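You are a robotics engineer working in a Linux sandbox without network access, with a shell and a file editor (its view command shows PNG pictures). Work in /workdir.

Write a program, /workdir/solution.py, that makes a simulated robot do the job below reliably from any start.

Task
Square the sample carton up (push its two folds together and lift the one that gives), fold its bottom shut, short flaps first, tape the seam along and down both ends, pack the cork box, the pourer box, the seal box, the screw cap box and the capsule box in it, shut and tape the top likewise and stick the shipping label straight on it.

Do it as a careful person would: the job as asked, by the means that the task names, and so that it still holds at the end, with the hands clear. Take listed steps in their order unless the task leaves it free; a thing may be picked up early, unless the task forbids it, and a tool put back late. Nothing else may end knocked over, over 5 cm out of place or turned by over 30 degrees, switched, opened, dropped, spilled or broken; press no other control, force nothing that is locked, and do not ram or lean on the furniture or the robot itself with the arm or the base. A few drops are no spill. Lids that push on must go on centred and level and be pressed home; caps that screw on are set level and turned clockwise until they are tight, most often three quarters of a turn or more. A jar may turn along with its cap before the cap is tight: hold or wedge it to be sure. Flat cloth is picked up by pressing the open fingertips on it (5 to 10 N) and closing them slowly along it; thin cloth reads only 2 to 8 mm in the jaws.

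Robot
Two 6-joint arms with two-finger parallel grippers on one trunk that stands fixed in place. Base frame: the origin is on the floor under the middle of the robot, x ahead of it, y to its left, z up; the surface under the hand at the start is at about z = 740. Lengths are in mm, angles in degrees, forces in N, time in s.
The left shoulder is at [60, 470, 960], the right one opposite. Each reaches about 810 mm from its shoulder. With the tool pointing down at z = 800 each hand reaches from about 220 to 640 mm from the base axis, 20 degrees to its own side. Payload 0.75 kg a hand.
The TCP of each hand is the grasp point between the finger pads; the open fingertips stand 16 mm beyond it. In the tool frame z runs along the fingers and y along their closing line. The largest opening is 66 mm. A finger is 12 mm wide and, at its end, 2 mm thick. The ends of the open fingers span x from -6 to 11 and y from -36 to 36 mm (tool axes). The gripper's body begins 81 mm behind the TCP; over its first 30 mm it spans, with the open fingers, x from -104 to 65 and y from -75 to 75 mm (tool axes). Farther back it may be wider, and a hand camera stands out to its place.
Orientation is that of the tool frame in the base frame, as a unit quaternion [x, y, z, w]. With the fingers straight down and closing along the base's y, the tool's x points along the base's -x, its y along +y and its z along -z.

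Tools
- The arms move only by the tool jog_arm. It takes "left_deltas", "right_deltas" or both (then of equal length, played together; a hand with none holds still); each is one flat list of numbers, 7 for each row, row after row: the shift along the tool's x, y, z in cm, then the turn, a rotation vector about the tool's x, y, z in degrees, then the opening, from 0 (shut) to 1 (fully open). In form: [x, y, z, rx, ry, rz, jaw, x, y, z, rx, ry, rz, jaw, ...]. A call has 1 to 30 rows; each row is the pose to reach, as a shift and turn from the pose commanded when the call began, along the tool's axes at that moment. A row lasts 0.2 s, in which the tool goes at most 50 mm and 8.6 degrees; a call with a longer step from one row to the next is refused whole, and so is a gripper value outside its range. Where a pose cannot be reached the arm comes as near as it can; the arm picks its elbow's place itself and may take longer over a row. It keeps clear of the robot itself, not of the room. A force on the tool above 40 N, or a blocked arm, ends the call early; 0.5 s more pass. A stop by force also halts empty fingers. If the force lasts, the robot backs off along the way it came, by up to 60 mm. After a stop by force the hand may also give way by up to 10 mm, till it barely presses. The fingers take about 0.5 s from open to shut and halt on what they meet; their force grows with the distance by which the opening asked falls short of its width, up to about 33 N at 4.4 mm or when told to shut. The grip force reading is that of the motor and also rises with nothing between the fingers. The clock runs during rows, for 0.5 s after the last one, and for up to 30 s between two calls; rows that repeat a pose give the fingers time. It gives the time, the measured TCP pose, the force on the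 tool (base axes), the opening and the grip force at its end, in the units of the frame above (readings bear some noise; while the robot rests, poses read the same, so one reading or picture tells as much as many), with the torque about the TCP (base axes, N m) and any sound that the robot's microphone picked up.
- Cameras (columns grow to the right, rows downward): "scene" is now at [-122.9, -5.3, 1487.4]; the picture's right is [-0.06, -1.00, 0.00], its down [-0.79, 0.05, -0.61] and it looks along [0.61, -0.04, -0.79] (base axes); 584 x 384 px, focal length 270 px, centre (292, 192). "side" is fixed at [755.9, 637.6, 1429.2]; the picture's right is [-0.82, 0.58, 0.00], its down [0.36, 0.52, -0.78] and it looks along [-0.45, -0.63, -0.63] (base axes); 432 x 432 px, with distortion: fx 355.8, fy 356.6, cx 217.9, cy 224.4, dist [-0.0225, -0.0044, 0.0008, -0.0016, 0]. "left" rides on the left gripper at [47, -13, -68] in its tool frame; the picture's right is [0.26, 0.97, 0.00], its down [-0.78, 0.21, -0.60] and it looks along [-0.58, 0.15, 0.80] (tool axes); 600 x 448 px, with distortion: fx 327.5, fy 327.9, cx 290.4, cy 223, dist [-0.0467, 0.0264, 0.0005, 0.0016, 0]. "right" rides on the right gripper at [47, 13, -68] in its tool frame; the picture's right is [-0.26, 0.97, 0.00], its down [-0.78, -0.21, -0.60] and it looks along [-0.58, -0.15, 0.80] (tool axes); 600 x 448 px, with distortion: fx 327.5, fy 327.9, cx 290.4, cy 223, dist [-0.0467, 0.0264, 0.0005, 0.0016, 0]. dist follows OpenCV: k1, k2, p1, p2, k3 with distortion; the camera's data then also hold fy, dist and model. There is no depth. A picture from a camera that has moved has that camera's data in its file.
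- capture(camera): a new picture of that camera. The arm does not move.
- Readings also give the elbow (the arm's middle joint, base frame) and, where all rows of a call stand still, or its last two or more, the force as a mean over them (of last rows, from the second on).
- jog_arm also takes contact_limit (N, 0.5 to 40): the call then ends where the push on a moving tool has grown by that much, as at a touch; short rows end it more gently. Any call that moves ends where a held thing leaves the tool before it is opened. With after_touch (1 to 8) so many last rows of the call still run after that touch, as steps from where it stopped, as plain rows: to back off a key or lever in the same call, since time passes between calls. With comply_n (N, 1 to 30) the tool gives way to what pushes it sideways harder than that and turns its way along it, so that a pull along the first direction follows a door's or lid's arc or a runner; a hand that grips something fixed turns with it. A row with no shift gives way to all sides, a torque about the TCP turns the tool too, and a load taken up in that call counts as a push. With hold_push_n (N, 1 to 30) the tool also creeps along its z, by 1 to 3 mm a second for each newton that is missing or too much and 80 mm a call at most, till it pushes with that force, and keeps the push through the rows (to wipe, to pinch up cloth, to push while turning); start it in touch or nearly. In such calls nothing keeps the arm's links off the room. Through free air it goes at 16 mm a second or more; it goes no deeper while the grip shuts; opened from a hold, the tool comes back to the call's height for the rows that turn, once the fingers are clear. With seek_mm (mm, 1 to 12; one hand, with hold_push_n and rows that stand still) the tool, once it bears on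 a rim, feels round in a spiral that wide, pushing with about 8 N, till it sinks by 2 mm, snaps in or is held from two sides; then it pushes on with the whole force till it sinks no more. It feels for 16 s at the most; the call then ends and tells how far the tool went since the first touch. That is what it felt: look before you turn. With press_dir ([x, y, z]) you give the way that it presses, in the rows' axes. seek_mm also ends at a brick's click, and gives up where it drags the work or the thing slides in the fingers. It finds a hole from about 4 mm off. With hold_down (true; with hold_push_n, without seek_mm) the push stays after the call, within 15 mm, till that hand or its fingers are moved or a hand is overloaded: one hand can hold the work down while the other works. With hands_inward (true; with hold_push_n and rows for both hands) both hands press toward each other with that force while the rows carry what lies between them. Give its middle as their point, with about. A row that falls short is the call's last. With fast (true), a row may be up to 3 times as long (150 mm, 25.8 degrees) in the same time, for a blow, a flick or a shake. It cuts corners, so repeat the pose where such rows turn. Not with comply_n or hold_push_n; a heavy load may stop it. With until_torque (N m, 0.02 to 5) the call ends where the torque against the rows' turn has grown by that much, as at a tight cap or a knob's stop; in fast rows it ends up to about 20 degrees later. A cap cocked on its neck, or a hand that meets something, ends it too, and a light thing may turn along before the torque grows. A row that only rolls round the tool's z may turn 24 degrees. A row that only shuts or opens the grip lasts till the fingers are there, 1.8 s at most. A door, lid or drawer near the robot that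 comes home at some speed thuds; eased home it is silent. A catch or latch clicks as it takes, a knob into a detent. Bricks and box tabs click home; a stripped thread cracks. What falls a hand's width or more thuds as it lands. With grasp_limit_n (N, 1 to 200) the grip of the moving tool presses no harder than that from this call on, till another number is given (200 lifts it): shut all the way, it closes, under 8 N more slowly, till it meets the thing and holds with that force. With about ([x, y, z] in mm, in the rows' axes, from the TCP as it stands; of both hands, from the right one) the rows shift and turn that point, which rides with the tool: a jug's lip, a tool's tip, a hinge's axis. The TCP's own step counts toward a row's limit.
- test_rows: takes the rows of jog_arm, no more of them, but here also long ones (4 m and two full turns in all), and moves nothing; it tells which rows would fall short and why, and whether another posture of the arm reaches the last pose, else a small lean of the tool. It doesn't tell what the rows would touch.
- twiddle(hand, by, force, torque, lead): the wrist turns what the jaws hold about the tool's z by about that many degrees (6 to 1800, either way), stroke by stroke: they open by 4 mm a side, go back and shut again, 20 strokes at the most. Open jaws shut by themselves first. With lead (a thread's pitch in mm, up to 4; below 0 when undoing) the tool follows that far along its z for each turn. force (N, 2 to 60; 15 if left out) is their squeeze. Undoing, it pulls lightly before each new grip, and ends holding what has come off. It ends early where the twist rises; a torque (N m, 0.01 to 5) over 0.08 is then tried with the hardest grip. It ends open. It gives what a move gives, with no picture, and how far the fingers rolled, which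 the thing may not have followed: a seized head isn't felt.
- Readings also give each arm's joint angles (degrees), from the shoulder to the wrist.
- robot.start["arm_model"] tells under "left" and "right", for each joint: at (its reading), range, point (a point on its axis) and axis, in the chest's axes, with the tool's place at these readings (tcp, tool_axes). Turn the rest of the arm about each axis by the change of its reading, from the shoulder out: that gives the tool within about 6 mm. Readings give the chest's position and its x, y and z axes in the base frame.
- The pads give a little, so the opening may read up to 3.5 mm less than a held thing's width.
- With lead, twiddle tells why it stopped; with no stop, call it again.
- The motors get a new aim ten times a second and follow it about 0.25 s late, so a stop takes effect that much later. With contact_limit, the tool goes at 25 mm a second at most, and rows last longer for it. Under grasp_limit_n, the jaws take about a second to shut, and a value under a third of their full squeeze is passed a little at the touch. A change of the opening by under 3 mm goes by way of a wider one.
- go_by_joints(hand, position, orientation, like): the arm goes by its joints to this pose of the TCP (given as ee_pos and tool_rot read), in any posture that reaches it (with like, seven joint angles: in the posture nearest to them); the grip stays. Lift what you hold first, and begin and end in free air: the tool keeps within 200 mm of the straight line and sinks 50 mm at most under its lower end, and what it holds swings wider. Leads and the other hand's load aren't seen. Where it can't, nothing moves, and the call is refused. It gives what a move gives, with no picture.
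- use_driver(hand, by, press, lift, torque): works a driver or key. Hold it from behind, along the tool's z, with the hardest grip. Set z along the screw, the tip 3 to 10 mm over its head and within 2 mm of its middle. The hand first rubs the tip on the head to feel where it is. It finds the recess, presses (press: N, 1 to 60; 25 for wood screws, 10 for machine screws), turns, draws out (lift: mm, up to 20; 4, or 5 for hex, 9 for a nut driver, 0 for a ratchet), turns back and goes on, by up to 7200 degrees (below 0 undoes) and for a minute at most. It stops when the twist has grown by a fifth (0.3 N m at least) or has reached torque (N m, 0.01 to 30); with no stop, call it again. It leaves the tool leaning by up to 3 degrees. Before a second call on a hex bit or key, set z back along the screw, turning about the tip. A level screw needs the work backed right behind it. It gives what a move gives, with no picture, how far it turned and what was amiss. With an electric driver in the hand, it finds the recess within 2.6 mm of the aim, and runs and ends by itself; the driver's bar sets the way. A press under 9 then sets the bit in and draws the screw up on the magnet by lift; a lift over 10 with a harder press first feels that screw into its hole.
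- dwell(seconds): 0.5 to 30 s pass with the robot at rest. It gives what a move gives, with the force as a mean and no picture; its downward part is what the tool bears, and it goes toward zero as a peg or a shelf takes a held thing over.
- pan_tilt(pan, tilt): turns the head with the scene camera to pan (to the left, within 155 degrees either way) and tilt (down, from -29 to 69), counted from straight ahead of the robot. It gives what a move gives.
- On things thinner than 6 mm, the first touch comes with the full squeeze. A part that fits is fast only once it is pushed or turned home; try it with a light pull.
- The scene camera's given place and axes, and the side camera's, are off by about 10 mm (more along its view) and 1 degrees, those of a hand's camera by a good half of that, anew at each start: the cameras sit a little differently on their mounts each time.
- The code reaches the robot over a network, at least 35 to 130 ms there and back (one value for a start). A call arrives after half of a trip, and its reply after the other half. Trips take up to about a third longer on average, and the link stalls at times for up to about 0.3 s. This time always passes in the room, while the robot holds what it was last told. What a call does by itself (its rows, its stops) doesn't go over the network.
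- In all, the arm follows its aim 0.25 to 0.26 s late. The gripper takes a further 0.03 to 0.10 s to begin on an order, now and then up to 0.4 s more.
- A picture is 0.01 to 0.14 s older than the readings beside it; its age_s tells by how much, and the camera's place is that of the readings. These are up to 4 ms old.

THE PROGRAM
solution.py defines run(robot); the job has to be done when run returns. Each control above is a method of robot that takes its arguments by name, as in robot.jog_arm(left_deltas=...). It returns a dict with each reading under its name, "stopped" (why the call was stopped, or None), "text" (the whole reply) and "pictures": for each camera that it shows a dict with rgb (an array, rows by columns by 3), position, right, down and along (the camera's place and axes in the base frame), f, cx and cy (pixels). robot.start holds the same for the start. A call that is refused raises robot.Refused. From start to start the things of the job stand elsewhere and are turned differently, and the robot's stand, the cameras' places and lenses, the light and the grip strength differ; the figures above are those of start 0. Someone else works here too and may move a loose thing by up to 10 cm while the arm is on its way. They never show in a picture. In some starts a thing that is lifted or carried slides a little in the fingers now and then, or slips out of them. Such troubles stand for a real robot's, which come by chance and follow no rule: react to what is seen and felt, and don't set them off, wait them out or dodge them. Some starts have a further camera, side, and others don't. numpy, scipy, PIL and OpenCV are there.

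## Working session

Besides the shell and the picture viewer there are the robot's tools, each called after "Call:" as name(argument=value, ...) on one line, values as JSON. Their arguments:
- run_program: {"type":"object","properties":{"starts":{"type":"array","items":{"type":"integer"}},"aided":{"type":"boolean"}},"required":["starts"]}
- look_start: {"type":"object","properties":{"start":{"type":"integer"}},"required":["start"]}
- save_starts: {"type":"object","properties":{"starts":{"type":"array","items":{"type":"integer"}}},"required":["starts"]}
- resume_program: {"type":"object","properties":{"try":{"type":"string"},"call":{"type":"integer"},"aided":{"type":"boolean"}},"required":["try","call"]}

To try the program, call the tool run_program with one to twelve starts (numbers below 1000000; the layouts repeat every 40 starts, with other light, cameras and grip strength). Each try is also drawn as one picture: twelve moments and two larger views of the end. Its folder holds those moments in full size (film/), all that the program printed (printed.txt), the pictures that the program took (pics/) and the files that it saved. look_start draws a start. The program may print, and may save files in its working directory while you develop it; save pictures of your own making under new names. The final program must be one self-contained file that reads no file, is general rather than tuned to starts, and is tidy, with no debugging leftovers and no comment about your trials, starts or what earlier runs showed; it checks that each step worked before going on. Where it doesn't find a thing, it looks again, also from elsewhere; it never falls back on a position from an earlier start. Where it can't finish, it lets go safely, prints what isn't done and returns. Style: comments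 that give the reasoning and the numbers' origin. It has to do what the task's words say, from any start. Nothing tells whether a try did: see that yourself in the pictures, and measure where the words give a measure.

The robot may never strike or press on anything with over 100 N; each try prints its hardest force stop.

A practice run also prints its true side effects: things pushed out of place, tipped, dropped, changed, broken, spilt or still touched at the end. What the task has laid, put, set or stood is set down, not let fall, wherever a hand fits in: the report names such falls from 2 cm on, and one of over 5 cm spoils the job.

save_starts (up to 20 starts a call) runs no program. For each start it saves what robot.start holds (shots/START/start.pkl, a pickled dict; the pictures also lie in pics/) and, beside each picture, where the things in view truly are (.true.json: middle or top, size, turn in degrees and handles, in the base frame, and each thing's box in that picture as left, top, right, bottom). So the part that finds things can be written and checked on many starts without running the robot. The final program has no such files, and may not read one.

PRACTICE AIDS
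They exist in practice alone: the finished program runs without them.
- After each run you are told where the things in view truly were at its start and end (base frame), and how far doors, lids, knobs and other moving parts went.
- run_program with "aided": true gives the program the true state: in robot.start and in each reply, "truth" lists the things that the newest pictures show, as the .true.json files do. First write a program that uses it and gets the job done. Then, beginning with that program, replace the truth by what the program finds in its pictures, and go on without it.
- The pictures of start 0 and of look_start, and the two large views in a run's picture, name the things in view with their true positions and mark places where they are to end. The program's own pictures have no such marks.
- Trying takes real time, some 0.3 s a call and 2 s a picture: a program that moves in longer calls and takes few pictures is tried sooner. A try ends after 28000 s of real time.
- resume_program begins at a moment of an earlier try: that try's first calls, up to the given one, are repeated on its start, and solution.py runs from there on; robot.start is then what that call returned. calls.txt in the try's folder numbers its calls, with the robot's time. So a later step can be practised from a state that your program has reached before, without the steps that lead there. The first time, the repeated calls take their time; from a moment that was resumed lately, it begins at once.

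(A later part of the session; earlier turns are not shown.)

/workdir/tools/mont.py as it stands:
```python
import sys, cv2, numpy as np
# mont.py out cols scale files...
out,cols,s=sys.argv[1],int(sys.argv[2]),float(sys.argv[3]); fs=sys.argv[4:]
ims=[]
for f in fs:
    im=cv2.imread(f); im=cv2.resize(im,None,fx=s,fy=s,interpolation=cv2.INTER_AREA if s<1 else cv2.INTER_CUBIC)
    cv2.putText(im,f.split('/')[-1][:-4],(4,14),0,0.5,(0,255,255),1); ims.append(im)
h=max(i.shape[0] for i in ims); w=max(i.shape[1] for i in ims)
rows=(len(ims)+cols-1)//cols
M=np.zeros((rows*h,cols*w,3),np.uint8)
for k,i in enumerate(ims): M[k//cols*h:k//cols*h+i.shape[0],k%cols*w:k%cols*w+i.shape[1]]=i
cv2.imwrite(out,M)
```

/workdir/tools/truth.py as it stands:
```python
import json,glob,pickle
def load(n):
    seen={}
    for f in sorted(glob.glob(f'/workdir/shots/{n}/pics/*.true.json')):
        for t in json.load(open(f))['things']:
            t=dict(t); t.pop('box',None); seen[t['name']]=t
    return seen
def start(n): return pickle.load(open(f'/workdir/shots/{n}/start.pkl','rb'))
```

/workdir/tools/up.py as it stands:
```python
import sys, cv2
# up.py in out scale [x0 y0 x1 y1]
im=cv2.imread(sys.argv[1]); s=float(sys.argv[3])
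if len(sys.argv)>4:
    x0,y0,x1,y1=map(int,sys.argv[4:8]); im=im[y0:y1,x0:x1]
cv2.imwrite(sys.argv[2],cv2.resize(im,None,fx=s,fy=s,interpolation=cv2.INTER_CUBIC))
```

View /workdir/tmp/a.png

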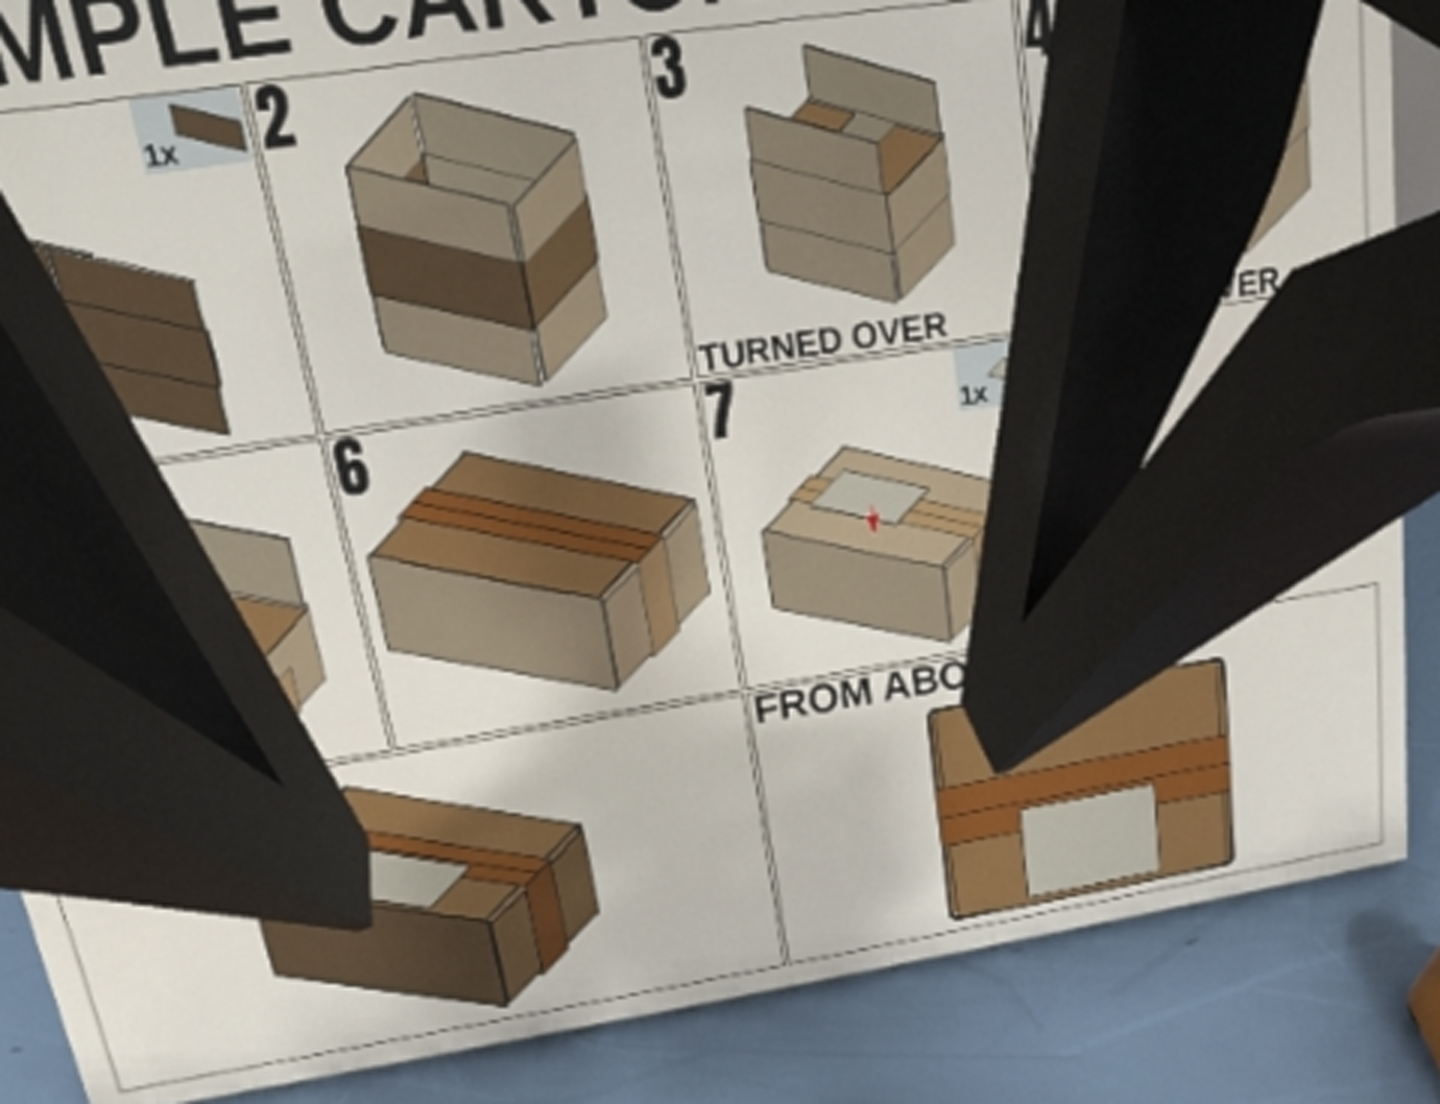

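View /workdir/tmp/b.png

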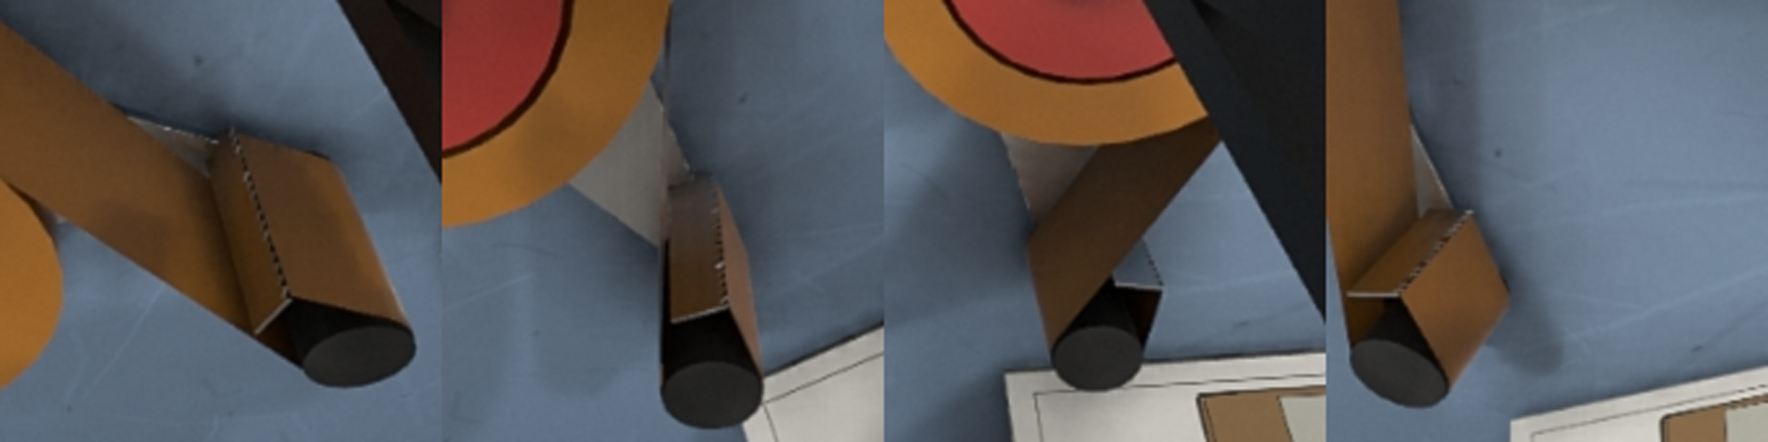

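```bash
cd /workdir; mkdir -p dev
cat > dev/kin.py <<'E'
import numpy as np
from scipy.spatial.transform import Rotation as Rot

UP = np.array([0.0, 0.0, 1.0])
SHOULDER = {"left": np.array([60.0, 470.0, 960.0]), "right": np.array([60.0, -470.0, 960.0])}
UPPER, FORE, HAND = 305.9, 300.0, 199.7
BEND = np.radians(11.31)
LOW = np.radians([-175, -104, 2, -175, -105, -175])
HIGH = np.radians([175, 70, 178, 175, 126, 175])
MIRROR = {"left": np.array([-1, 1, 1, -1, 1, -1]), "right": np.ones(6)}

def unit(v):
    v = np.asarray(v, float)
    return v / np.linalg.norm(v)

def turn(axis, deg):
    return Rot.from_rotvec(unit(axis) * np.radians(deg)).as_matrix()

def rx(a):
    c, s = np.cos(a), np.sin(a); return np.array([[1, 0, 0], [0, c, -s], [0, s, c]])
def ry(a):
    c, s = np.cos(a), np.sin(a); return np.array([[c, 0, s], [0, 1, 0], [-s, 0, c]])
def rz(a):
    c, s = np.cos(a), np.sin(a); return np.array([[c, -s, 0], [s, c, 0], [0, 0, 1]])

def pose(p, R=np.eye(3)):
    T = np.eye(4); T[:3, :3] = R; T[:3, 3] = p
    return T

def tool(zdir, ydir=None, xdir=None):
    z = unit(zdir)
    if ydir is None: ydir = np.cross(z, xdir)
    y = unit(np.asarray(ydir, float) - z * (np.asarray(ydir, float) @ z))
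    return np.column_stack([np.cross(y, z), y, z])

LINK_TO_TOOL = np.array([[0, 0, 1.0], [0, 1.0, 0], [-1.0, 0, 0]])

def fk(hand, q, full=False):
    R1 = rz(q[0]); R2 = R1 @ ry(q[1])
    s = SHOULDER[hand]
    e = s + R2 @ np.array([np.sin(BEND), 0, np.cos(BEND)]) * UPPER
    R3 = R2 @ ry(q[2] - np.pi / 2)
    w = e + R3[:, 0] * FORE
    R4 = R3 @ rx(q[3]); R5 = R4 @ ry(q[4]); R6 = R5 @ rx(q[5])
    T = pose(w + R6[:, 0] * HAND, R6 @ LINK_TO_TOOL)
    if not full: return T
    return T, np.array([s, s, e, w, w, w]), np.array([UP, R1[:, 1], R2[:, 1], R3[:, 0], R4[:, 1], R5[:, 0]])

def jac(hand, q):
    T, P, A = fk(hand, q, True)
    return np.vstack([np.cross(A, T[:3, 3] - P).T, A.T])

def ik_all(hand, T):
    w = T[:3, 3] - HAND * T[:3, 2] - SHOULDER[hand]
    q0 = np.arctan2(w[1], w[0]); r = np.hypot(w[0], w[1]); d = np.hypot(r, w[2])
    if d >= UPPER + FORE: return []
    a = np.arccos(np.clip((UPPER**2 + d * d - FORE**2) / (2 * UPPER * d), -1, 1))
    b = np.arccos(np.clip((UPPER**2 + FORE**2 - d * d) / (2 * UPPER * FORE), -1, 1))
    q1 = np.arctan2(r, w[2]) - a - BEND
    q2 = np.pi - b + BEND
    M = (rz(q0) @ ry(q1 + q2 - np.pi / 2)).T @ T[:3, :3] @ LINK_TO_TOOL.T
    out = []
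    for s in (1, -1):
        q4 = s * np.arccos(np.clip(M[0, 0], -1, 1))
        q3 = np.arctan2(s * M[1, 0], -s * M[2, 0]); q5 = np.arctan2(s * M[0, 1], s * M[0, 2])
        out.append(np.array([q0, q1, q2, q3, q4, q5]))
    return out

def margin(q):
    return np.degrees(min((q - LOW).min(), (HIGH - q).min()))

def ik(hand, T, near=None):
    sols = [q for q in ik_all(hand, T) if margin(q) > 0]
    if not sols: return None
    if near is None: return min(sols, key=lambda q: abs(q[3]))
    return min(sols, key=lambda q: np.abs(q - near).sum())

def q_of(hand, angles):
    return np.radians(np.delete(np.asarray(angles, float), 2)) * MIRROR[hand]

def angles_of(hand, q):
    return np.insert(np.degrees(q * MIRROR[hand]), 2, 0.0).tolist()

def gap(A, B):
    return np.linalg.norm(A[:3, 3] - B[:3, 3]), np.degrees(Rot.from_matrix(A[:3, :3].T @ B[:3, :3]).magnitude())

def blend(A, B, f):
    v = Rot.from_matrix(A[:3, :3].T @ B[:3, :3]).as_rotvec()
    return pose(A[:3, 3] + f * (B[:3, 3] - A[:3, 3]), A[:3, :3] @ Rot.from_rotvec(f * v).as_matrix())
E
python3 - <<'E'
import sys; sys.path[:0]=['dev','tools']
from kin import *; from truth import *
np.set_printoptions(precision=2,suppress=True)
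for n in (0,5,38):
  s=start(n)
  for h in ('left','right'):
    q=q_of(h,s['arm_model'][h]['at']); T=fk(h,q)
    Tm=pose(s[h+'_ee_pos'],Rot.from_quat(s[h+'_tool_rot']).as_matrix())
    print(h,T[:3,3]-Tm[:3,3],gap(T,Tm),np.degrees(ik(h,Tm)-q))
for h,a,p,o in [('right',[22.0, 2.4, 0.0, 126.2, -5.2, 25.9, 24.5],[427.5, -330.1, 890.2],[-0.013, 0.975, 0.061, 0.214])]:
    print(gap(fk(h,q_of(h,a)),pose(p,Rot.from_quat(o).as_matrix())))
for n in range(0,40,4):
    s=start(n); print(n,[(c,round(p['f'],1),p['rgb'].shape[:2],p['cx'],p['cy']) for c,p in s['pictures'].items() if c!='right'])
    for h in ('left','right'):
        Tm=pose(s[h+'_ee_pos'],Rot.from_quat(s[h+'_tool_rot']).as_matrix()); p=s['pictures'][h]
        print('   ',Tm[:3,:3].T@(p['position']-Tm[:3,3]),Tm[:3,:3].T@p['along'],p['dist'][:2],end='')
    print(s['pictures']['scene']['position'])
E
```

```text
left [ 0.25 -0.07  0.17] (np.float64(0.3087325956514454), np.float64(0.09825190938742301)) [-0.03 -0.09  0.16  0.02 -0.15 -0.08]
right [ 0.47  0.09 -0.09] (np.float64(0.4890370046280499), np.float64(0.05279086195572068)) [ 0.01 -0.11  0.14 -0.04 -0.05  0.04]
left [ 0.26 -0.39  0.13] (np.float64(0.49142821481942217), np.float64(0.06291263218015646)) [ 0.02 -0.14  0.2  -0.   -0.13  0.01]
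right [ 0.01  0.23 -0.21] (np.float64(0.314438461695566), np.float64(0.06479426363796337)) [ 0.   -0.08  0.09 -0.04 -0.05 -0.02]
left [ 0.49  0.15 -0.02] (np.float64(0.5132055778464558), np.float64(0.07840117722676972)) [ 0.05 -0.14  0.22 -0.06 -0.12  0.02]
right [ 0.22  0.37 -0.26] (np.float64(0.4990920071958084), np.float64(0.14965261399728894)) [-0.01 -0.17  0.22 -0.02 -0.17  0.08]
(np.float64(0.15355977827306017), np.float64(0.13594059359991587))
0 [('scene', 269.6, (384, 584), 292.0, 192.0), ('left', 327.5, (448, 600), 290.4, 223.0), ('side', 355.8, (432, 432), 217.9, 224.4)]
    [ 47.27 -12.3  -68.86] [-0.58  0.15  0.8 ] [-0.05  0.03]    [ 47.38  12.46 -67.38] [-0.58 -0.15  0.8 ] [-0.05  0.03][-122.9   -5.3 1487.4]
4 [('scene', 268.4, (384, 584), 292.0, 192.0), ('left', 327.5, (448, 600), 290.4, 223.0), ('side', 578.4, (432, 432), 217.9, 224.4)]
    [ 47.77 -12.64 -68.33] [-0.58  0.16  0.8 ] [-0.05  0.03]    [ 45.44  11.84 -64.63] [-0.58 -0.15  0.8 ] [-0.05  0.03][-129.7   -0.3 1479.6]
8 [('scene', 238.5, (384, 584), 292.0, 192.0), ('left', 327.5, (448, 600), 290.4, 223.0), ('side', 377.5, (432, 432), 217.9, 224.4)]
    [ 47.77 -12.7  -68.46] [-0.58  0.15  0.8 ] [-0.05  0.03]    [ 47.53  12.71 -67.56] [-0.58 -0.15  0.8 ] [-0.05  0.03][-132.9    8.8 1476.9]
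12 [('scene', 226.0, (384, 584), 292.0, 192.0), ('left', 327.5, (448, 600), 290.4, 223.0), ('side', 425.2, (432, 432), 217.9, 224.4)]
    [ 47.16 -12.71 -68.36] [-0.57  0.15  0.8 ] [-0.05  0.03]    [ 47.63  12.58 -67.58] [-0.57 -0.15  0.8 ] [-0.05  0.03][-136.3   19.1 1475.6]
16 [('scene', 262.4, (384, 584), 292.0, 192.0), ('left', 327.5, (448, 600), 290.4, 223.0), ('side', 490.1, (432, 432), 217.9, 224.4)]
    [ 47.34 -12.82 -68.71] [-0.58  0.15  0.8 ] [-0.05  0.03]    [ 47.22  13.01 -67.16] [-0.58 -0.15  0.8 ] [-0.05  0.03][-118.1  -10.1 1494.4]
20 [('scene', 241.5, (384, 584), 292.0, 192.0), ('left', 327.5, (448, 600), 290.4, 223.0), ('side', 553.0, (432, 432), 217.9, 224.4)]
    [ 47.52 -12.38 -68.3 ] [-0.58  0.15  0.8 ] [-0.05  0.03]    [ 47.5   12.4  -67.33] [-0.58 -0.15  0.8 ] [-0.05  0.03][-118.7   11.6 1494. ]
24 [('scene', 227.9, (384, 584), 292.0, 192.0), ('left', 327.5, (448, 600), 290.4, 223.0), ('side', 464.4, (432, 432), 217.9, 224.4)]
    [ 48.25 -12.92 -67.75] [-0.58  0.15  0.8 ] [-0.05  0.03]    [ 47.73  12.57 -67.47] [-0.58 -0.15  0.8 ] [-0.05  0.03][-127.1   18.2 1484.7]
28 [('scene', 258.7, (384, 584), 292.0, 192.0), ('left', 327.5, (448, 600), 290.4, 223.0), ('side', 538.8, (432, 432), 217.9, 224.4)]
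    [ 47.3  -12.79 -68.04] [-0.58  0.15  0.8 ] [-0.05  0.03]    [ 47.39  12.95 -67.43] [-0.58 -0.15  0.8 ] [-0.05  0.03][-139.6  -21.3 1473.3]
32 [('scene', 263.8, (384, 584), 292.0, 192.0), ('left', 327.5, (448, 600), 290.4, 223.0), ('side', 434.8, (432, 432), 217.9, 224.4)]
    [ 47.43 -12.56 -68.48] [-0.58  0.15  0.8 ] [-0.05  0.03]    [ 47.46  12.81 -67.37] [-0.58 -0.15  0.8 ] [-0.05  0.03][-119.7   -3.5 1491.5]
36 [('scene', 229.9, (384, 584), 292.0, 192.0), ('left', 327.5, (448, 600), 290.4, 223.0), ('side', 373.3, (432, 432), 217.9, 224.4)]
    [ 47.53 -12.61 -68.27] [-0.58  0.15  0.8 ] [-0.05  0.03]    [ 47.56  12.74 -67.5 ] [-0.57 -0.15  0.8 ] [-0.05  0.03][-124.4    9.1 1486. ]
```

```bash
cd /workdir; cat > dev/arm0.py <<'E'
import pickle, time
from kin import *
HANDS=('left','right')
class Arms:
    def __init__(s, robot, cmd=None, jaw=None):
        s.robot=robot; s.last=robot.start; s.n=0; s.log=[]
        s.cmd=cmd or {h:s.read(h) for h in HANDS}; s.jaw=jaw or {h:1.0 for h in HANDS}
    def read(s,h): return pose(s.last[h+'_ee_pos'],Rot.from_quat(s.last[h+'_tool_rot']).as_matrix())
    def q(s,h): return q_of(h,s.last[h+'_joint angles'])
    def force(s,h): return np.array(s.last.get(h+'_mean force',s.last[h+'_force']))
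    def call(s,name,**kw):
        r=getattr(s.robot,name)(**kw); s.n+=1
        if 'left_ee_pos' in r: s.last=r
        s.reply=r
        return r
    def note(s,tag,pic=None):
        d={k:v for k,v in s.last.items() if k not in('pictures','text')}
        d.update(tag=tag,cmd={h:s.cmd[h].copy() for h in HANDS},pic=pic,n=s.n,truth2=s.reply.get('truth') if hasattr(s,'reply') else None); s.log.append(d)
    def save(s): pickle.dump(s.log,open('log.pkl','wb'))
    def shot(s,cam,tag=''):
        p=s.call('capture',camera=cam)['pictures'][cam]; s.note(tag or cam,dict(p,cam=cam)); return p
    def go(s,h,T,near=None):
        q=ik(h,T,near)
        kw={} if q is None else dict(like=angles_of(h,q))
        try: s.call('go_by_joints',hand=h,position=T[:3,3].tolist(),orientation=Rot.from_matrix(T[:3,:3]).as_quat().tolist(),**kw)
        except s.robot.Refused as e: s.n+=1; print('refused',h,e); return False
        s.cmd[h]=T.copy(); return True
    def move(s,step=25,deg=6,hold=0,jaws={},opts={},**way):
        """way: hand=T or list of T (equal lengths)"""
        way={h:([w] if isinstance(w,np.ndarray) and w.ndim==2 else list(w)) for h,w in way.items()}
        for h in jaws:
            s.jaw[h]=jaws[h]
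            if h not in way: way[h]=[s.cmd[h]]*(len(next(iter(way.values()))) if way else 1)
        rows={h:[] for h in way}; prev={h:s.cmd[h] for h in way}
        for i in range(len(next(iter(way.values())))):
            n=max(1,*[int(np.ceil(max(g[0]/step,g[1]/deg)-1e-6)) for g in (gap(prev[h],way[h][i]) for h in way)])
            for h in way:
                rows[h]+=[blend(prev[h],way[h][i],(k+1)/n) for k in range(n)]; prev[h]=way[h][i]
        for h in way: rows[h]+=[rows[h][-1]]*hold
        N=len(next(iter(rows.values())))
        for a in range(0,N,30):
            kw={}
            for h in way:
                C=s.cmd[h]; flat=[]
                for T in rows[h][a:a+30]:
                    flat+=list(C[:3,:3].T@(T[:3,3]-C[:3,3])/10)+list(np.degrees(Rot.from_matrix(C[:3,:3].T@T[:3,:3]).as_rotvec()))+[s.jaw[h]]
                kw[h+'_deltas']=[float(x) for x in flat]
            r=s.call('jog_arm',**kw,**opts)
            if r['stopped']:
                print('STOP call',s.n,r['stopped'])
                for h in way: s.cmd[h]=s.read(h)
                return r['stopped']
            extra=[l for l in r['text'].split('\n') if not l.startswith(('t:','left_','right_','chest','head'))]
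            if extra: print('call',s.n,extra)
            for h in way: s.cmd[h]=rows[h][a:a+30][-1]
    def show(s,tag,hands=HANDS):
        for h in hands:
            T=s.read(h)
            print(s.n,tag,h[0],'p',T[:3,3].round(1),'cmd-p',(s.cmd[h][:3,3]-T[:3,3]).round(1),'F',s.force(h).round(1),'op',s.last[h+'_opening'])
E
cat > solution.py <<'E'
import sys; sys.path.insert(0,'/workdir/dev')
from arm0 import *
def run(robot):
    np.set_printoptions(suppress=True)
    A=Arms(robot); t0=time.time()
    T={t['name']:t for t in robot.start['truth']}
    c=T['sample carton']; u=np.array([np.cos(np.radians(c['yaw'])),np.sin(np.radians(c['yaw'])),0]); C=np.array(c['centre'])+85*u
    rng=np.random.default_rng(1)
    A.go('left',pose([330,420,1050],tool([0,0,-1],[0,1,0])))
    for h in ('right','left'):
        k=0
        while k<24:
            az=rng.uniform(-np.pi,np.pi); el=np.radians(rng.uniform(45,90)); d=rng.uniform(300,380)
            cam=C+d*np.array([np.cos(el)*np.cos(az),np.cos(el)*np.sin(az),np.sin(el)])
            look=unit(C+rng.uniform(-30,30,3)*[1,1,0]-cam); y=rng.normal(size=3)
            R=tool(look,y)@turn([0,1,0],22); P=pose(cam-R@[47,0,-68],R)
            q=ik(h,P)
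            if q is None or margin(q)<8 or abs(q[3])>2.2 or abs(q[4])<0.2 or P[2,3]<930 or P[0,3]>560 or P[0,3]<230 or R[2,2]>-0.3: continue
            if A.go(h,P):
                A.call('dwell',seconds=0.5); A.shot(h); k+=1
        A.go(h,pose([330,420*(1 if h=='left' else -1),1050],tool([0,0,-1],[0,1,0])))
    A.shot('scene'); A.shot('side')
    A.save(); print(time.time()-t0)
E
```

```text
(no output)
```

Call:
run_program(starts=[8,26], aided=true)

```text
start 8: the program ran to its end; ended at 197 s after 150 calls; force stops 0; side effects: none; picture: runs/004_start8/film.png
truly, at the start (base frame, mm): sample carton middle [445.0, -165.0, 742.0], turned -90.0 degrees; cork box middle [326.0, 32.0, 759.0], turned -162.0 degrees; sample carton inside top [400.0, -165.0, 828.0], turned -90.0 degrees; pourer box middle [420.0, 50.0, 760.0], turned -93.0 degrees; seal box middle [342.0, 160.0, 757.0], turned -141.0 degrees; screw cap box middle [372.0, 253.0, 758.0], turned -11.0 degrees; capsule box middle [498.0, 204.0, 760.0], turned -21.0 degrees; shipping label middle [605.0, 60.0, 815.0], turned -90.0 degrees; sample carton left bottom flap middle [355.0, -130.0, 749.0], turned to 0.0 degrees (shut 90.0, open 0.0); sample carton front bottom flap middle [351.0, -165.0, 742.0], turned to 0.0 degrees (shut 90.0, open 0.0); sample carton left wall middle [445.0, -130.0, 749.0], turned to 2.0 degrees (shut 90.0, open 0.0); sample carton left top flap middle [535.0, -130.0, 749.0], turned to 0.0 degrees (shut 90.0, open 0.0); sample carton back bottom flap middle [351.0, -335.0, 752.0], turned to 0.0 degrees (shut 90.0, open 0.0); sample carton front top flap middle [539.0, -165.0, 742.0], turned to 0.0 degrees (shut 90.0, open 0.0); sample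 carton back wall middle [445.0, -335.0, 752.0], turned to 178.0 degrees (shut 90.0, open 0.0); sample carton right bottom flap middle [355.0, -370.0, 745.0], turned to -0.0 degrees (shut 90.0, open 0.0)
truly, at the end (base frame, mm): sample carton middle [445.0, -165.0, 742.0], turned -90.0 degrees; cork box middle [326.0, 32.0, 759.0], turned -162.0 degrees; sample carton inside top [400.0, -165.0, 828.0], turned -90.0 degrees; pourer box middle [420.0, 50.0, 760.0], turned -93.0 degrees; seal box middle [342.0, 160.0, 757.0], turned -141.0 degrees; screw cap box middle [372.0, 253.0, 758.0], turned -11.0 degrees; capsule box middle [498.0, 204.0, 760.0], turned -21.0 degrees; shipping label middle [605.0, 60.0, 815.0], turned -90.0 degrees; sample carton right bottom flap middle [355.0, -370.0, 745.0], turned to -0.0 degrees (shut 90.0, open 0.0); sample carton back bottom flap middle [351.0, -335.0, 752.0], turned to 0.0 degrees (shut 90.0, open 0.0); sample carton right wall middle [445.0, -370.0, 745.0], turned to 2.0 degrees (shut 90.0, open 0.0); sample carton back wall middle [445.0, -335.0, 752.0], turned to 178.0 degrees (shut 90.0, open 0.0); red tape gun middle [474.0, -606.0, 769.0], turned 10.0 degrees; sample carton back top flap middle [539.0, -335.0, 752.0], turned to 0.0 degrees (shut 90.0, open 0.0); sample carton front bottom flap middle [351.0, -165.0, 742.0], turned to 0.0 degrees (shut 90.0, open 0.0); sample carton left bottom flap middle [355.0, -130.0, 749.0], turned to 0.0 degrees (shut 90.0, open 0.0)
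truly, parts that move: sample carton left bottom flap turns from 90 (shut) to 0 (open) degrees: 0 at the start, 0 to 0 on the way, 0 at the end; sample carton front bottom flap turns from 90 (shut) to 0 (open) degrees: 0 at the start, 0 to 0 on the way, 0 at the end; sample carton left wall turns from 90 (shut) to 0 (open) degrees: 2 at the start, 2 to 2 on the way, 2 at the end; sample carton left top flap turns from 90 (shut) to 0 (open) degrees: 0 at the start, 0 to 0 on the way, 0 at the end; sample carton back bottom flap turns from 90 (shut) to 0 (open) degrees: 0 at the start, 0 to 0 on the way, 0 at the end; sample carton front top flap turns from 90 (shut) to 0 (open) degrees: 0 at the start, 0 to 0 on the way, 0 at the end; sample carton back wall turns from 90 (shut) to 0 (open) degrees: 178 at the start, 178 to 178 on the way, 178 at the end; sample carton right bottom flap turns from 90 (shut) to 0 (open) degrees: -0 at the start, -0 to -0 on the way, -0 at the end
refused left it found no way there; nothing moved
233.57197332382202

start 26: the program ran to its end; ended at 192 s after 149 calls; force stops 0; side effects: none; picture: runs/004_start26/film.png
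truly, at the start (base frame, mm): sample carton middle [428.0, -141.0, 742.0], turned -90.0 degrees; cork box middle [295.0, 75.0, 759.0], turned -87.0 degrees; sample carton inside top [383.0, -141.0, 828.0], turned -90.0 degrees; pourer box middle [366.0, 53.0, 760.0], turned -93.0 degrees; seal box middle [450.0, 64.0, 757.0], turned 164.0 degrees; screw cap box middle [292.0, 189.0, 758.0], turned 85.0 degrees; capsule box middle [438.0, 238.0, 760.0], turned -9.0 degrees; shipping label middle [572.0, 122.0, 815.0], turned -80.0 degrees; sample carton back bottom flap middle [334.0, -310.0, 752.0], turned to 0.0 degrees (shut 90.0, open 0.0); sample carton front bottom flap middle [334.0, -140.0, 742.0], turned to 0.0 degrees (shut 90.0, open 0.0); sample carton back wall middle [428.0, -310.0, 752.0], turned to 178.0 degrees (shut 90.0, open 0.0); sample carton left bottom flap middle [338.0, -105.0, 749.0], turned to 0.0 degrees (shut 90.0, open 0.0); sample carton left wall middle [428.0, -105.0, 749.0], turned to 2.0 degrees (shut 90.0, open 0.0); sample carton right bottom flap middle [338.0, -345.0, 745.0], turned to -0.0 degrees (shut 90.0, open 0.0); sample carton back top flap middle [521.0, -310.0, 752.0], turned to 0.0 degrees (shut 90.0, open 0.0); sample carton front top flap middle [521.0, -141.0, 742.0], turned to 0.0 degrees (shut 90.0, open 0.0)
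truly, at the end (base frame, mm): sample carton middle [428.0, -141.0, 742.0], turned -90.0 degrees; cork box middle [295.0, 75.0, 759.0], turned -87.0 degrees; sample carton inside top [383.0, -141.0, 828.0], turned -90.0 degrees; pourer box middle [366.0, 53.0, 760.0], turned -93.0 degrees; seal box middle [450.0, 64.0, 757.0], turned 164.0 degrees; screw cap box middle [292.0, 189.0, 758.0], turned 85.0 degrees; capsule box middle [438.0, 238.0, 760.0], turned -9.0 degrees; shipping label middle [572.0, 122.0, 815.0], turned -80.0 degrees; sample carton right bottom flap middle [338.0, -345.0, 745.0], turned to -0.0 degrees (shut 90.0, open 0.0); sample carton back bottom flap middle [334.0, -310.0, 752.0], turned to 0.0 degrees (shut 90.0, open 0.0); sample carton back wall middle [428.0, -310.0, 752.0], turned to 178.0 degrees (shut 90.0, open 0.0); red tape gun middle [415.0, -569.0, 769.0], turned -9.0 degrees; sample carton back top flap middle [521.0, -310.0, 752.0], turned to 0.0 degrees (shut 90.0, open 0.0); sample carton front bottom flap middle [334.0, -140.0, 742.0], turned to 0.0 degrees (shut 90.0, open 0.0); leaflet middle [693.0, -350.0, 873.0], turned -91.0 degrees; sample carton left bottom flap middle [338.0, -105.0, 749.0], turned to 0.0 degrees (shut 90.0, open 0.0)
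truly, parts that move: sample carton back bottom flap turns from 90 (shut) to 0 (open) degrees: 0 at the start, 0 to 0 on the way, 0 at the end; sample carton front bottom flap turns from 90 (shut) to 0 (open) degrees: 0 at the start, 0 to 0 on the way, 0 at the end; sample carton back wall turns from 90 (shut) to 0 (open) degrees: 178 at the start, 178 to 178 on the way, 178 at the end; sample carton left bottom flap turns from 90 (shut) to 0 (open) degrees: 0 at the start, 0 to 0 on the way, 0 at the end; sample carton left wall turns from 90 (shut) to 0 (open) degrees: 2 at the start, 2 to 2 on the way, 2 at the end; sample carton right bottom flap turns from 90 (shut) to 0 (open) degrees: -0 at the start, -0 to -0 on the way, -0 at the end; sample carton back top flap turns from 90 (shut) to 0 (open) degrees: 0 at the start, 0 to 0 on the way, 0 at the end; sample carton front top flap turns from 90 (shut) to 0 (open) degrees: 0 at the start, 0 to 0 on the way, 0 at the end
237.25490856170654
```

```bash
cd /workdir; P=runs/004_start8/pics; python3 tools/mont.py tmp/a.png 4 0.6 $(ls $P/*right.png | sed -n 2,9p) $(ls $P/*left.png | sed -n 2,5p); python3 - <<'E'
import pickle,sys; sys.path[:0]=['dev']
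from kin import *
np.set_printoptions(precision=1,suppress=True,linewidth=200)
L=pickle.load(open('runs/004_start8/log.pkl','rb'))
for d in L[:48:2]:
    h=d['pic']['cam']; q=q_of(h,d[h+'_joint angles']); qc=ik(h,d['cmd'][h],q)
    print(h[0],np.degrees(q),np.degrees(qc-q).round(2).tolist(),d['cmd'][h][:3,3]-d[h+'_ee_pos'],d[h+'_mean force'],d[h+'_wrist_torque'])
E
```

```text
r [ 32.   41.6  47.2  -7.5 112.4 -11.4] [-0.0, -0.19, -1.11, -0.14, 0.58, -0.14] [1.5 0.9 6.3] [-12.27, -7.38, -2.98] [0.18, -0.18, 0.0]
r [   9.9  -13.   123.3   10.9   51.  -112.3] [-0.13, -1.05, -0.1, 0.34, -0.19, -0.36] [1.2 0.1 6.8] [4.33, 0.75, -0.91] [0.06, -0.07, -0.06]
r [ 50.6   2.  108.5 -25.9  72.3 -37.9] [0.11, -1.3, -0.19, -0.22, -0.02, -0.21] [0.8 0.9 9.1] [5.38, 5.99, -0.16] [-0.1, 0.14, -0.11]
r [ -5.9  -0.7 113.3  26.8  72.4 -61.4] [-0.0, -1.4, 0.15, 0.31, -0.4, 0.32] [0.9 0.3 7.5] [7.69, -0.92, 0.02] [0.01, 0.2, 0.17]
r [ 61.1  30.9  73.7 -30.5 102.7 -27.7] [-0.01, -1.98, 0.1, -0.69, -0.11, 0.18] [ 2.1 -0.9 14.5] [5.86, 11.15, -0.59] [-0.12, 0.18, -0.13]
r [30.2 31.3 59.9  9.2 94.  95. ] [-0.09, -0.5, -0.69, -0.11, 0.11, 0.23] [2.3 0.5 7.2] [-10.18, -5.59, -3.3] [0.07, -0.22, 0.0]
r [ 22.9  42.8  42.8   0.  116.7 -46.6] [-0.12, -0.61, -0.43, 0.04, 0.11, -0.22] [ 0.9 -0.5  6.8] [-13.75, -5.89, -3.6] [0.09, -0.23, -0.02]
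r [  51.2   12.5   96.7  -32.5   66.5 -140.2] [0.19, -1.72, 0.18, -0.56, -0.25, -0.05] [ 0.2  0.7 12.8] [5.81, 7.87, -0.27] [-0.15, 0.13, -0.17]
r [  55.4   25.2   85.8  -33.1   69.6 -164.4] [0.1, -0.34, -0.79, -0.36, 0.42, -0.39] [2.3 2.5 7.1] [-4.44, -6.91, -0.09] [0.15, 0.05, 0.01]
r [ 41.1   8.2  89.2 -10.6  69.1 157.3] [0.11, -0.3, -0.74, -0.33, 0.17, 0.21] [2.3 1.4 7.1] [-5.77, -5.16, -3.07] [0.19, -0.11, 0.05]
r [ 56.   45.   50.1 -17.1 108.3  75.5] [-0.03, -0.69, -0.34, -0.17, 0.01, 0.36] [2.  0.8 6.7] [-7.83, -11.66, -1.6] [0.25, -0.07, 0.09]
r [ -8.8  45.4  62.8  44.8 111.5  35.1] [0.04, -0.42, -0.64, 0.45, 0.35, -0.24] [1.7 0.9 6.4] [-11.4, 1.75, 0.58] [-0.19, -0.13, -0.15]
l [-68.5  54.5  29.8  26.8  70.   76.4] [0.1, -0.51, -0.75, 0.24, -0.11, 0.0] [ 1.9 -1.4 11.4] [-2.78, 6.9, 0.46] [0.12, 0.17, 0.12]
l [ -59.5   44.5   57.5  -17.1   40.6 -122.9] [-0.1, -2.44, 0.11, -0.36, -0.36, -0.03] [-0.8 -2.9 28.2] [9.92, -16.42, -1.26] [0.21, 0.01, -0.09]
l [ -63.7   44.3   53.4   -0.5   41.6 -145.6] [-0.17, -0.35, -1.09, 0.46, 0.21, -0.95] [ 0.2 -3.6 12.1] [-6.76, 14.11, -1.29] [-0.08, -0.14, -0.05]
l [ -57.9   36.    71.   -23.3   28.2 -119. ] [0.13, -0.52, -0.87, 0.11, 0.14, -0.26] [ 2.5 -2.5 11.8] [-5.91, 8.71, 0.0] [-0.13, -0.05, 0.03]
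l [ -50.2   57.2   25.7  -31.    59.5 -135.4] [0.15, -0.61, -0.86, -0.31, -0.03, -0.24] [ 1.2 -0.8 13.4] [-9.17, 10.54, -1.43] [-0.07, -0.18, 0.09]
l [-44.2  41.8  69.3 -68.6  44.7 -85.5] [0.14, -0.63, -0.67, -0.18, 0.09, -0.2] [ 3.  -1.4 10.9] [-5.84, 5.69, 1.51] [0.01, -0.01, 0.0]
l [-50.   46.2  46.2 -38.   61.2 -79.5] [0.21, -0.37, -1.0, -0.23, -0.03, 0.01] [ 3.3 -1.6 11.7] [-10.82, 13.18, -1.63] [0.05, 0.15, -0.11]
l [-49.7  29.8  92.6 -81.4  27.6 -67.2] [0.16, -2.09, 0.02, -0.07, 0.05, -0.34] [ 2.2  0.3 21.6] [7.17, -7.96, -5.11] [-0.12, 0.16, -0.13]
l [-81.9  42.8  73.2  73.4  51.8  42.1] [-0.13, -2.32, 0.25, 0.83, -0.24, -0.25] [-0.5 -2.6 25. ] [1.74, -11.91, -4.17] [0.02, 0.02, 0.14]
l [-63.5  58.9  27.5  11.   57.7 100.2] [-0.15, -0.61, -0.75, 0.22, -0.22, 0.22] [ 0.3 -3.1 13.1] [-5.04, 9.9, 0.18] [0.16, 0.16, 0.03]
l [-59.   46.8  42.9   4.3  47.4 143.1] [-0.06, -0.49, -1.03, 0.02, 0.04, -0.12] [ 0.7 -2.5 14. ] [-7.0, 11.4, -1.54] [0.06, -0.07, 0.02]
l [-74.9  32.9  83.6  58.2  21.6 148.2] [-0.07, -2.13, -0.03, 0.24, -0.13, 0.22] [-1.  -1.7 23.4] [2.84, -12.84, -3.86] [0.09, 0.06, 0.19]
```

View /workdir/tmp/a.png

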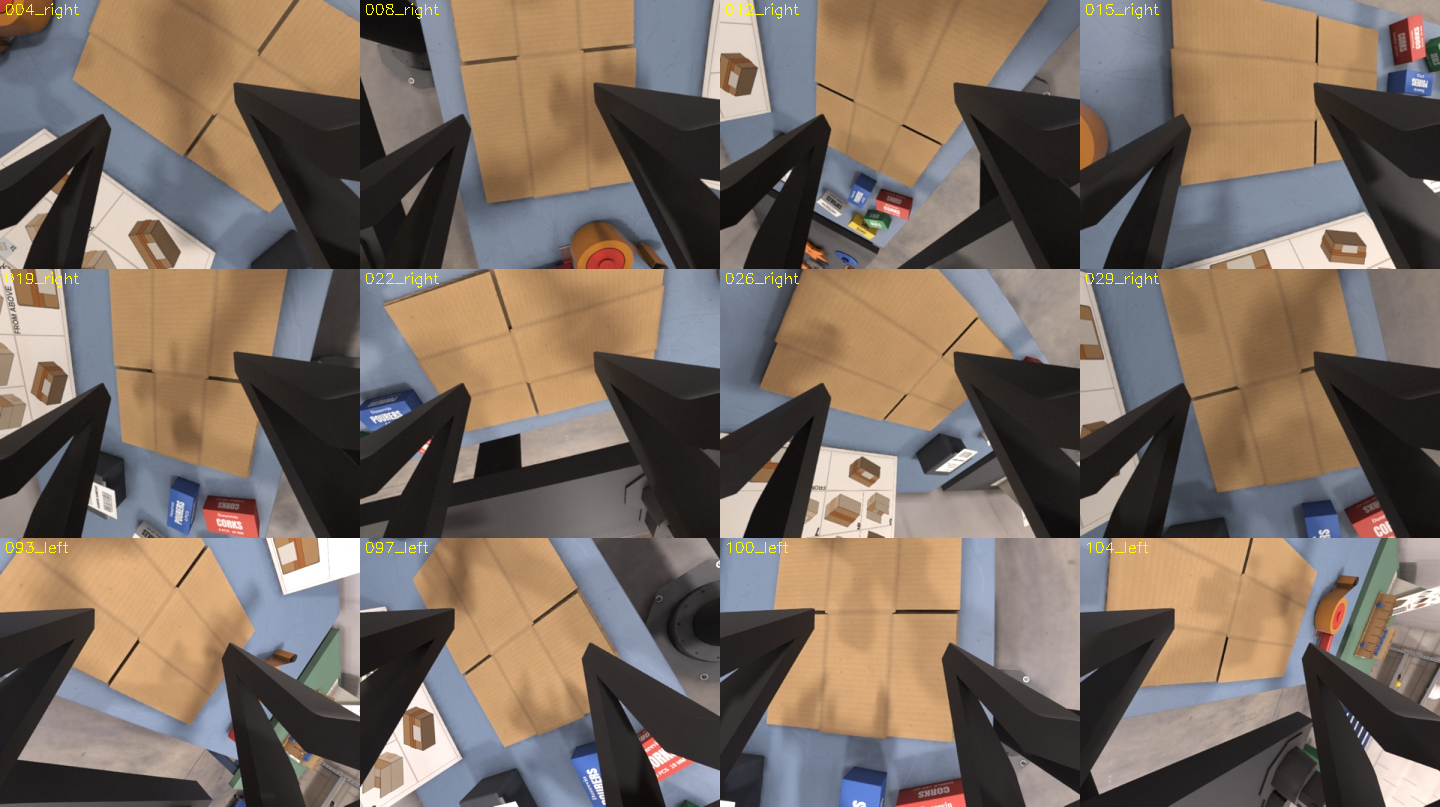

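```bash
cd /workdir; cat > dev/cam0.py <<'E'
import cv2
from kin import *
class Cam:
    def __init__(s,p,T=None):
        s.rgb=p['rgb']; s.K=np.array([[p['f'],0,p['cx']],[0,p.get('fy',p['f']),p['cy']],[0,0,1.]]); s.d=np.array(p.get('dist',[0]*5),float)
        R=Rot.from_matrix(np.column_stack([p['right'],p['down'],p['along']])).as_matrix()
        s.T=pose(p['position'],R) if T is None else T
    def proj(s,P,T=None):
        T=s.T if T is None else T
        c=(np.asarray(P,float)-T[:3,3])@T[:3,:3]; z=np.maximum(c[...,2],1e-3); x=c[...,0]/z; y=c[...,1]/z; r=np.minimum(x*x+y*y,2.5)
        k1,k2,p1,p2,k3=s.d; g=1+r*(k1+r*(k2+r*k3))
        return np.stack([s.K[0,0]*(x*g+2*p1*x*y+p2*(r+2*x*x))+s.K[0,2],s.K[1,1]*(y*g+p1*(r+2*y*y)+2*p2*x*y)+s.K[1,2]],-1)
    def rays(s,px,T=None):
        T=s.T if T is None else T
        n=cv2.undistortPoints(np.asarray(px,float).reshape(-1,1,2),s.K,s.d).reshape(-1,2)
        return np.column_stack([n,np.ones(len(n))])@T[:3,:3].T
    def onz(s,px,z,T=None):
        T=s.T if T is None else T
        r=s.rays(px,T); return T[:3,3]+r*((z-T[2,3])/r[:,2])[:,None]
    def draw(s,segs,im=None,col=(0,255,0),T=None):
        im=s.rgb[:,:,::-1].copy() if im is None else im
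        for a,b in segs:
            p=s.proj(np.linspace(a,b,12),T); cv2.polylines(im,[(np.clip(p,-5000,5000)*8).astype(np.int32)],False,col,1,cv2.LINE_AA,3)
        return im
def mont(ims,cols,s=1,out='/workdir/tmp/a.png'):
    ims=[cv2.resize(i,None,fx=s,fy=s,interpolation=cv2.INTER_AREA if s<1 else cv2.INTER_CUBIC) for i in ims]
    h=max(i.shape[0] for i in ims); w=max(i.shape[1] for i in ims); rows=(len(ims)+cols-1)//cols
    M=np.zeros((rows*h,cols*w,3),np.uint8)
    for k,i in enumerate(ims): M[k//cols*h:k//cols*h+i.shape[0],k%cols*w:k%cols*w+i.shape[1]]=i
    cv2.imwrite(out,M)
E
cat > tmp/ov.py <<'E'
import pickle,sys; sys.path[:0]=['dev']
from cam0 import *
L=pickle.load(open('runs/004_start8/log.pkl','rb'))
W=lambda u,v,z: np.array([445+v,-165-u,z])
segs=[(W(-120,-136,747),W(-120,136,747)),(W(290,-136,753),W(290,136,753)),(W(50,-136,754),W(50,136,754))]
for v in(-136,-50,50,136): segs+=[(W(-120,v,747),W(50,v,754)),(W(50,v,754),W(290,v,753))]
ims=[Cam(d['pic']).draw(segs) for d in L[0:6]+L[24:28]+L[-2:]]
mont(ims,4,0.7)
E
python3 tmp/ov.py
```

```text
(no output)
```

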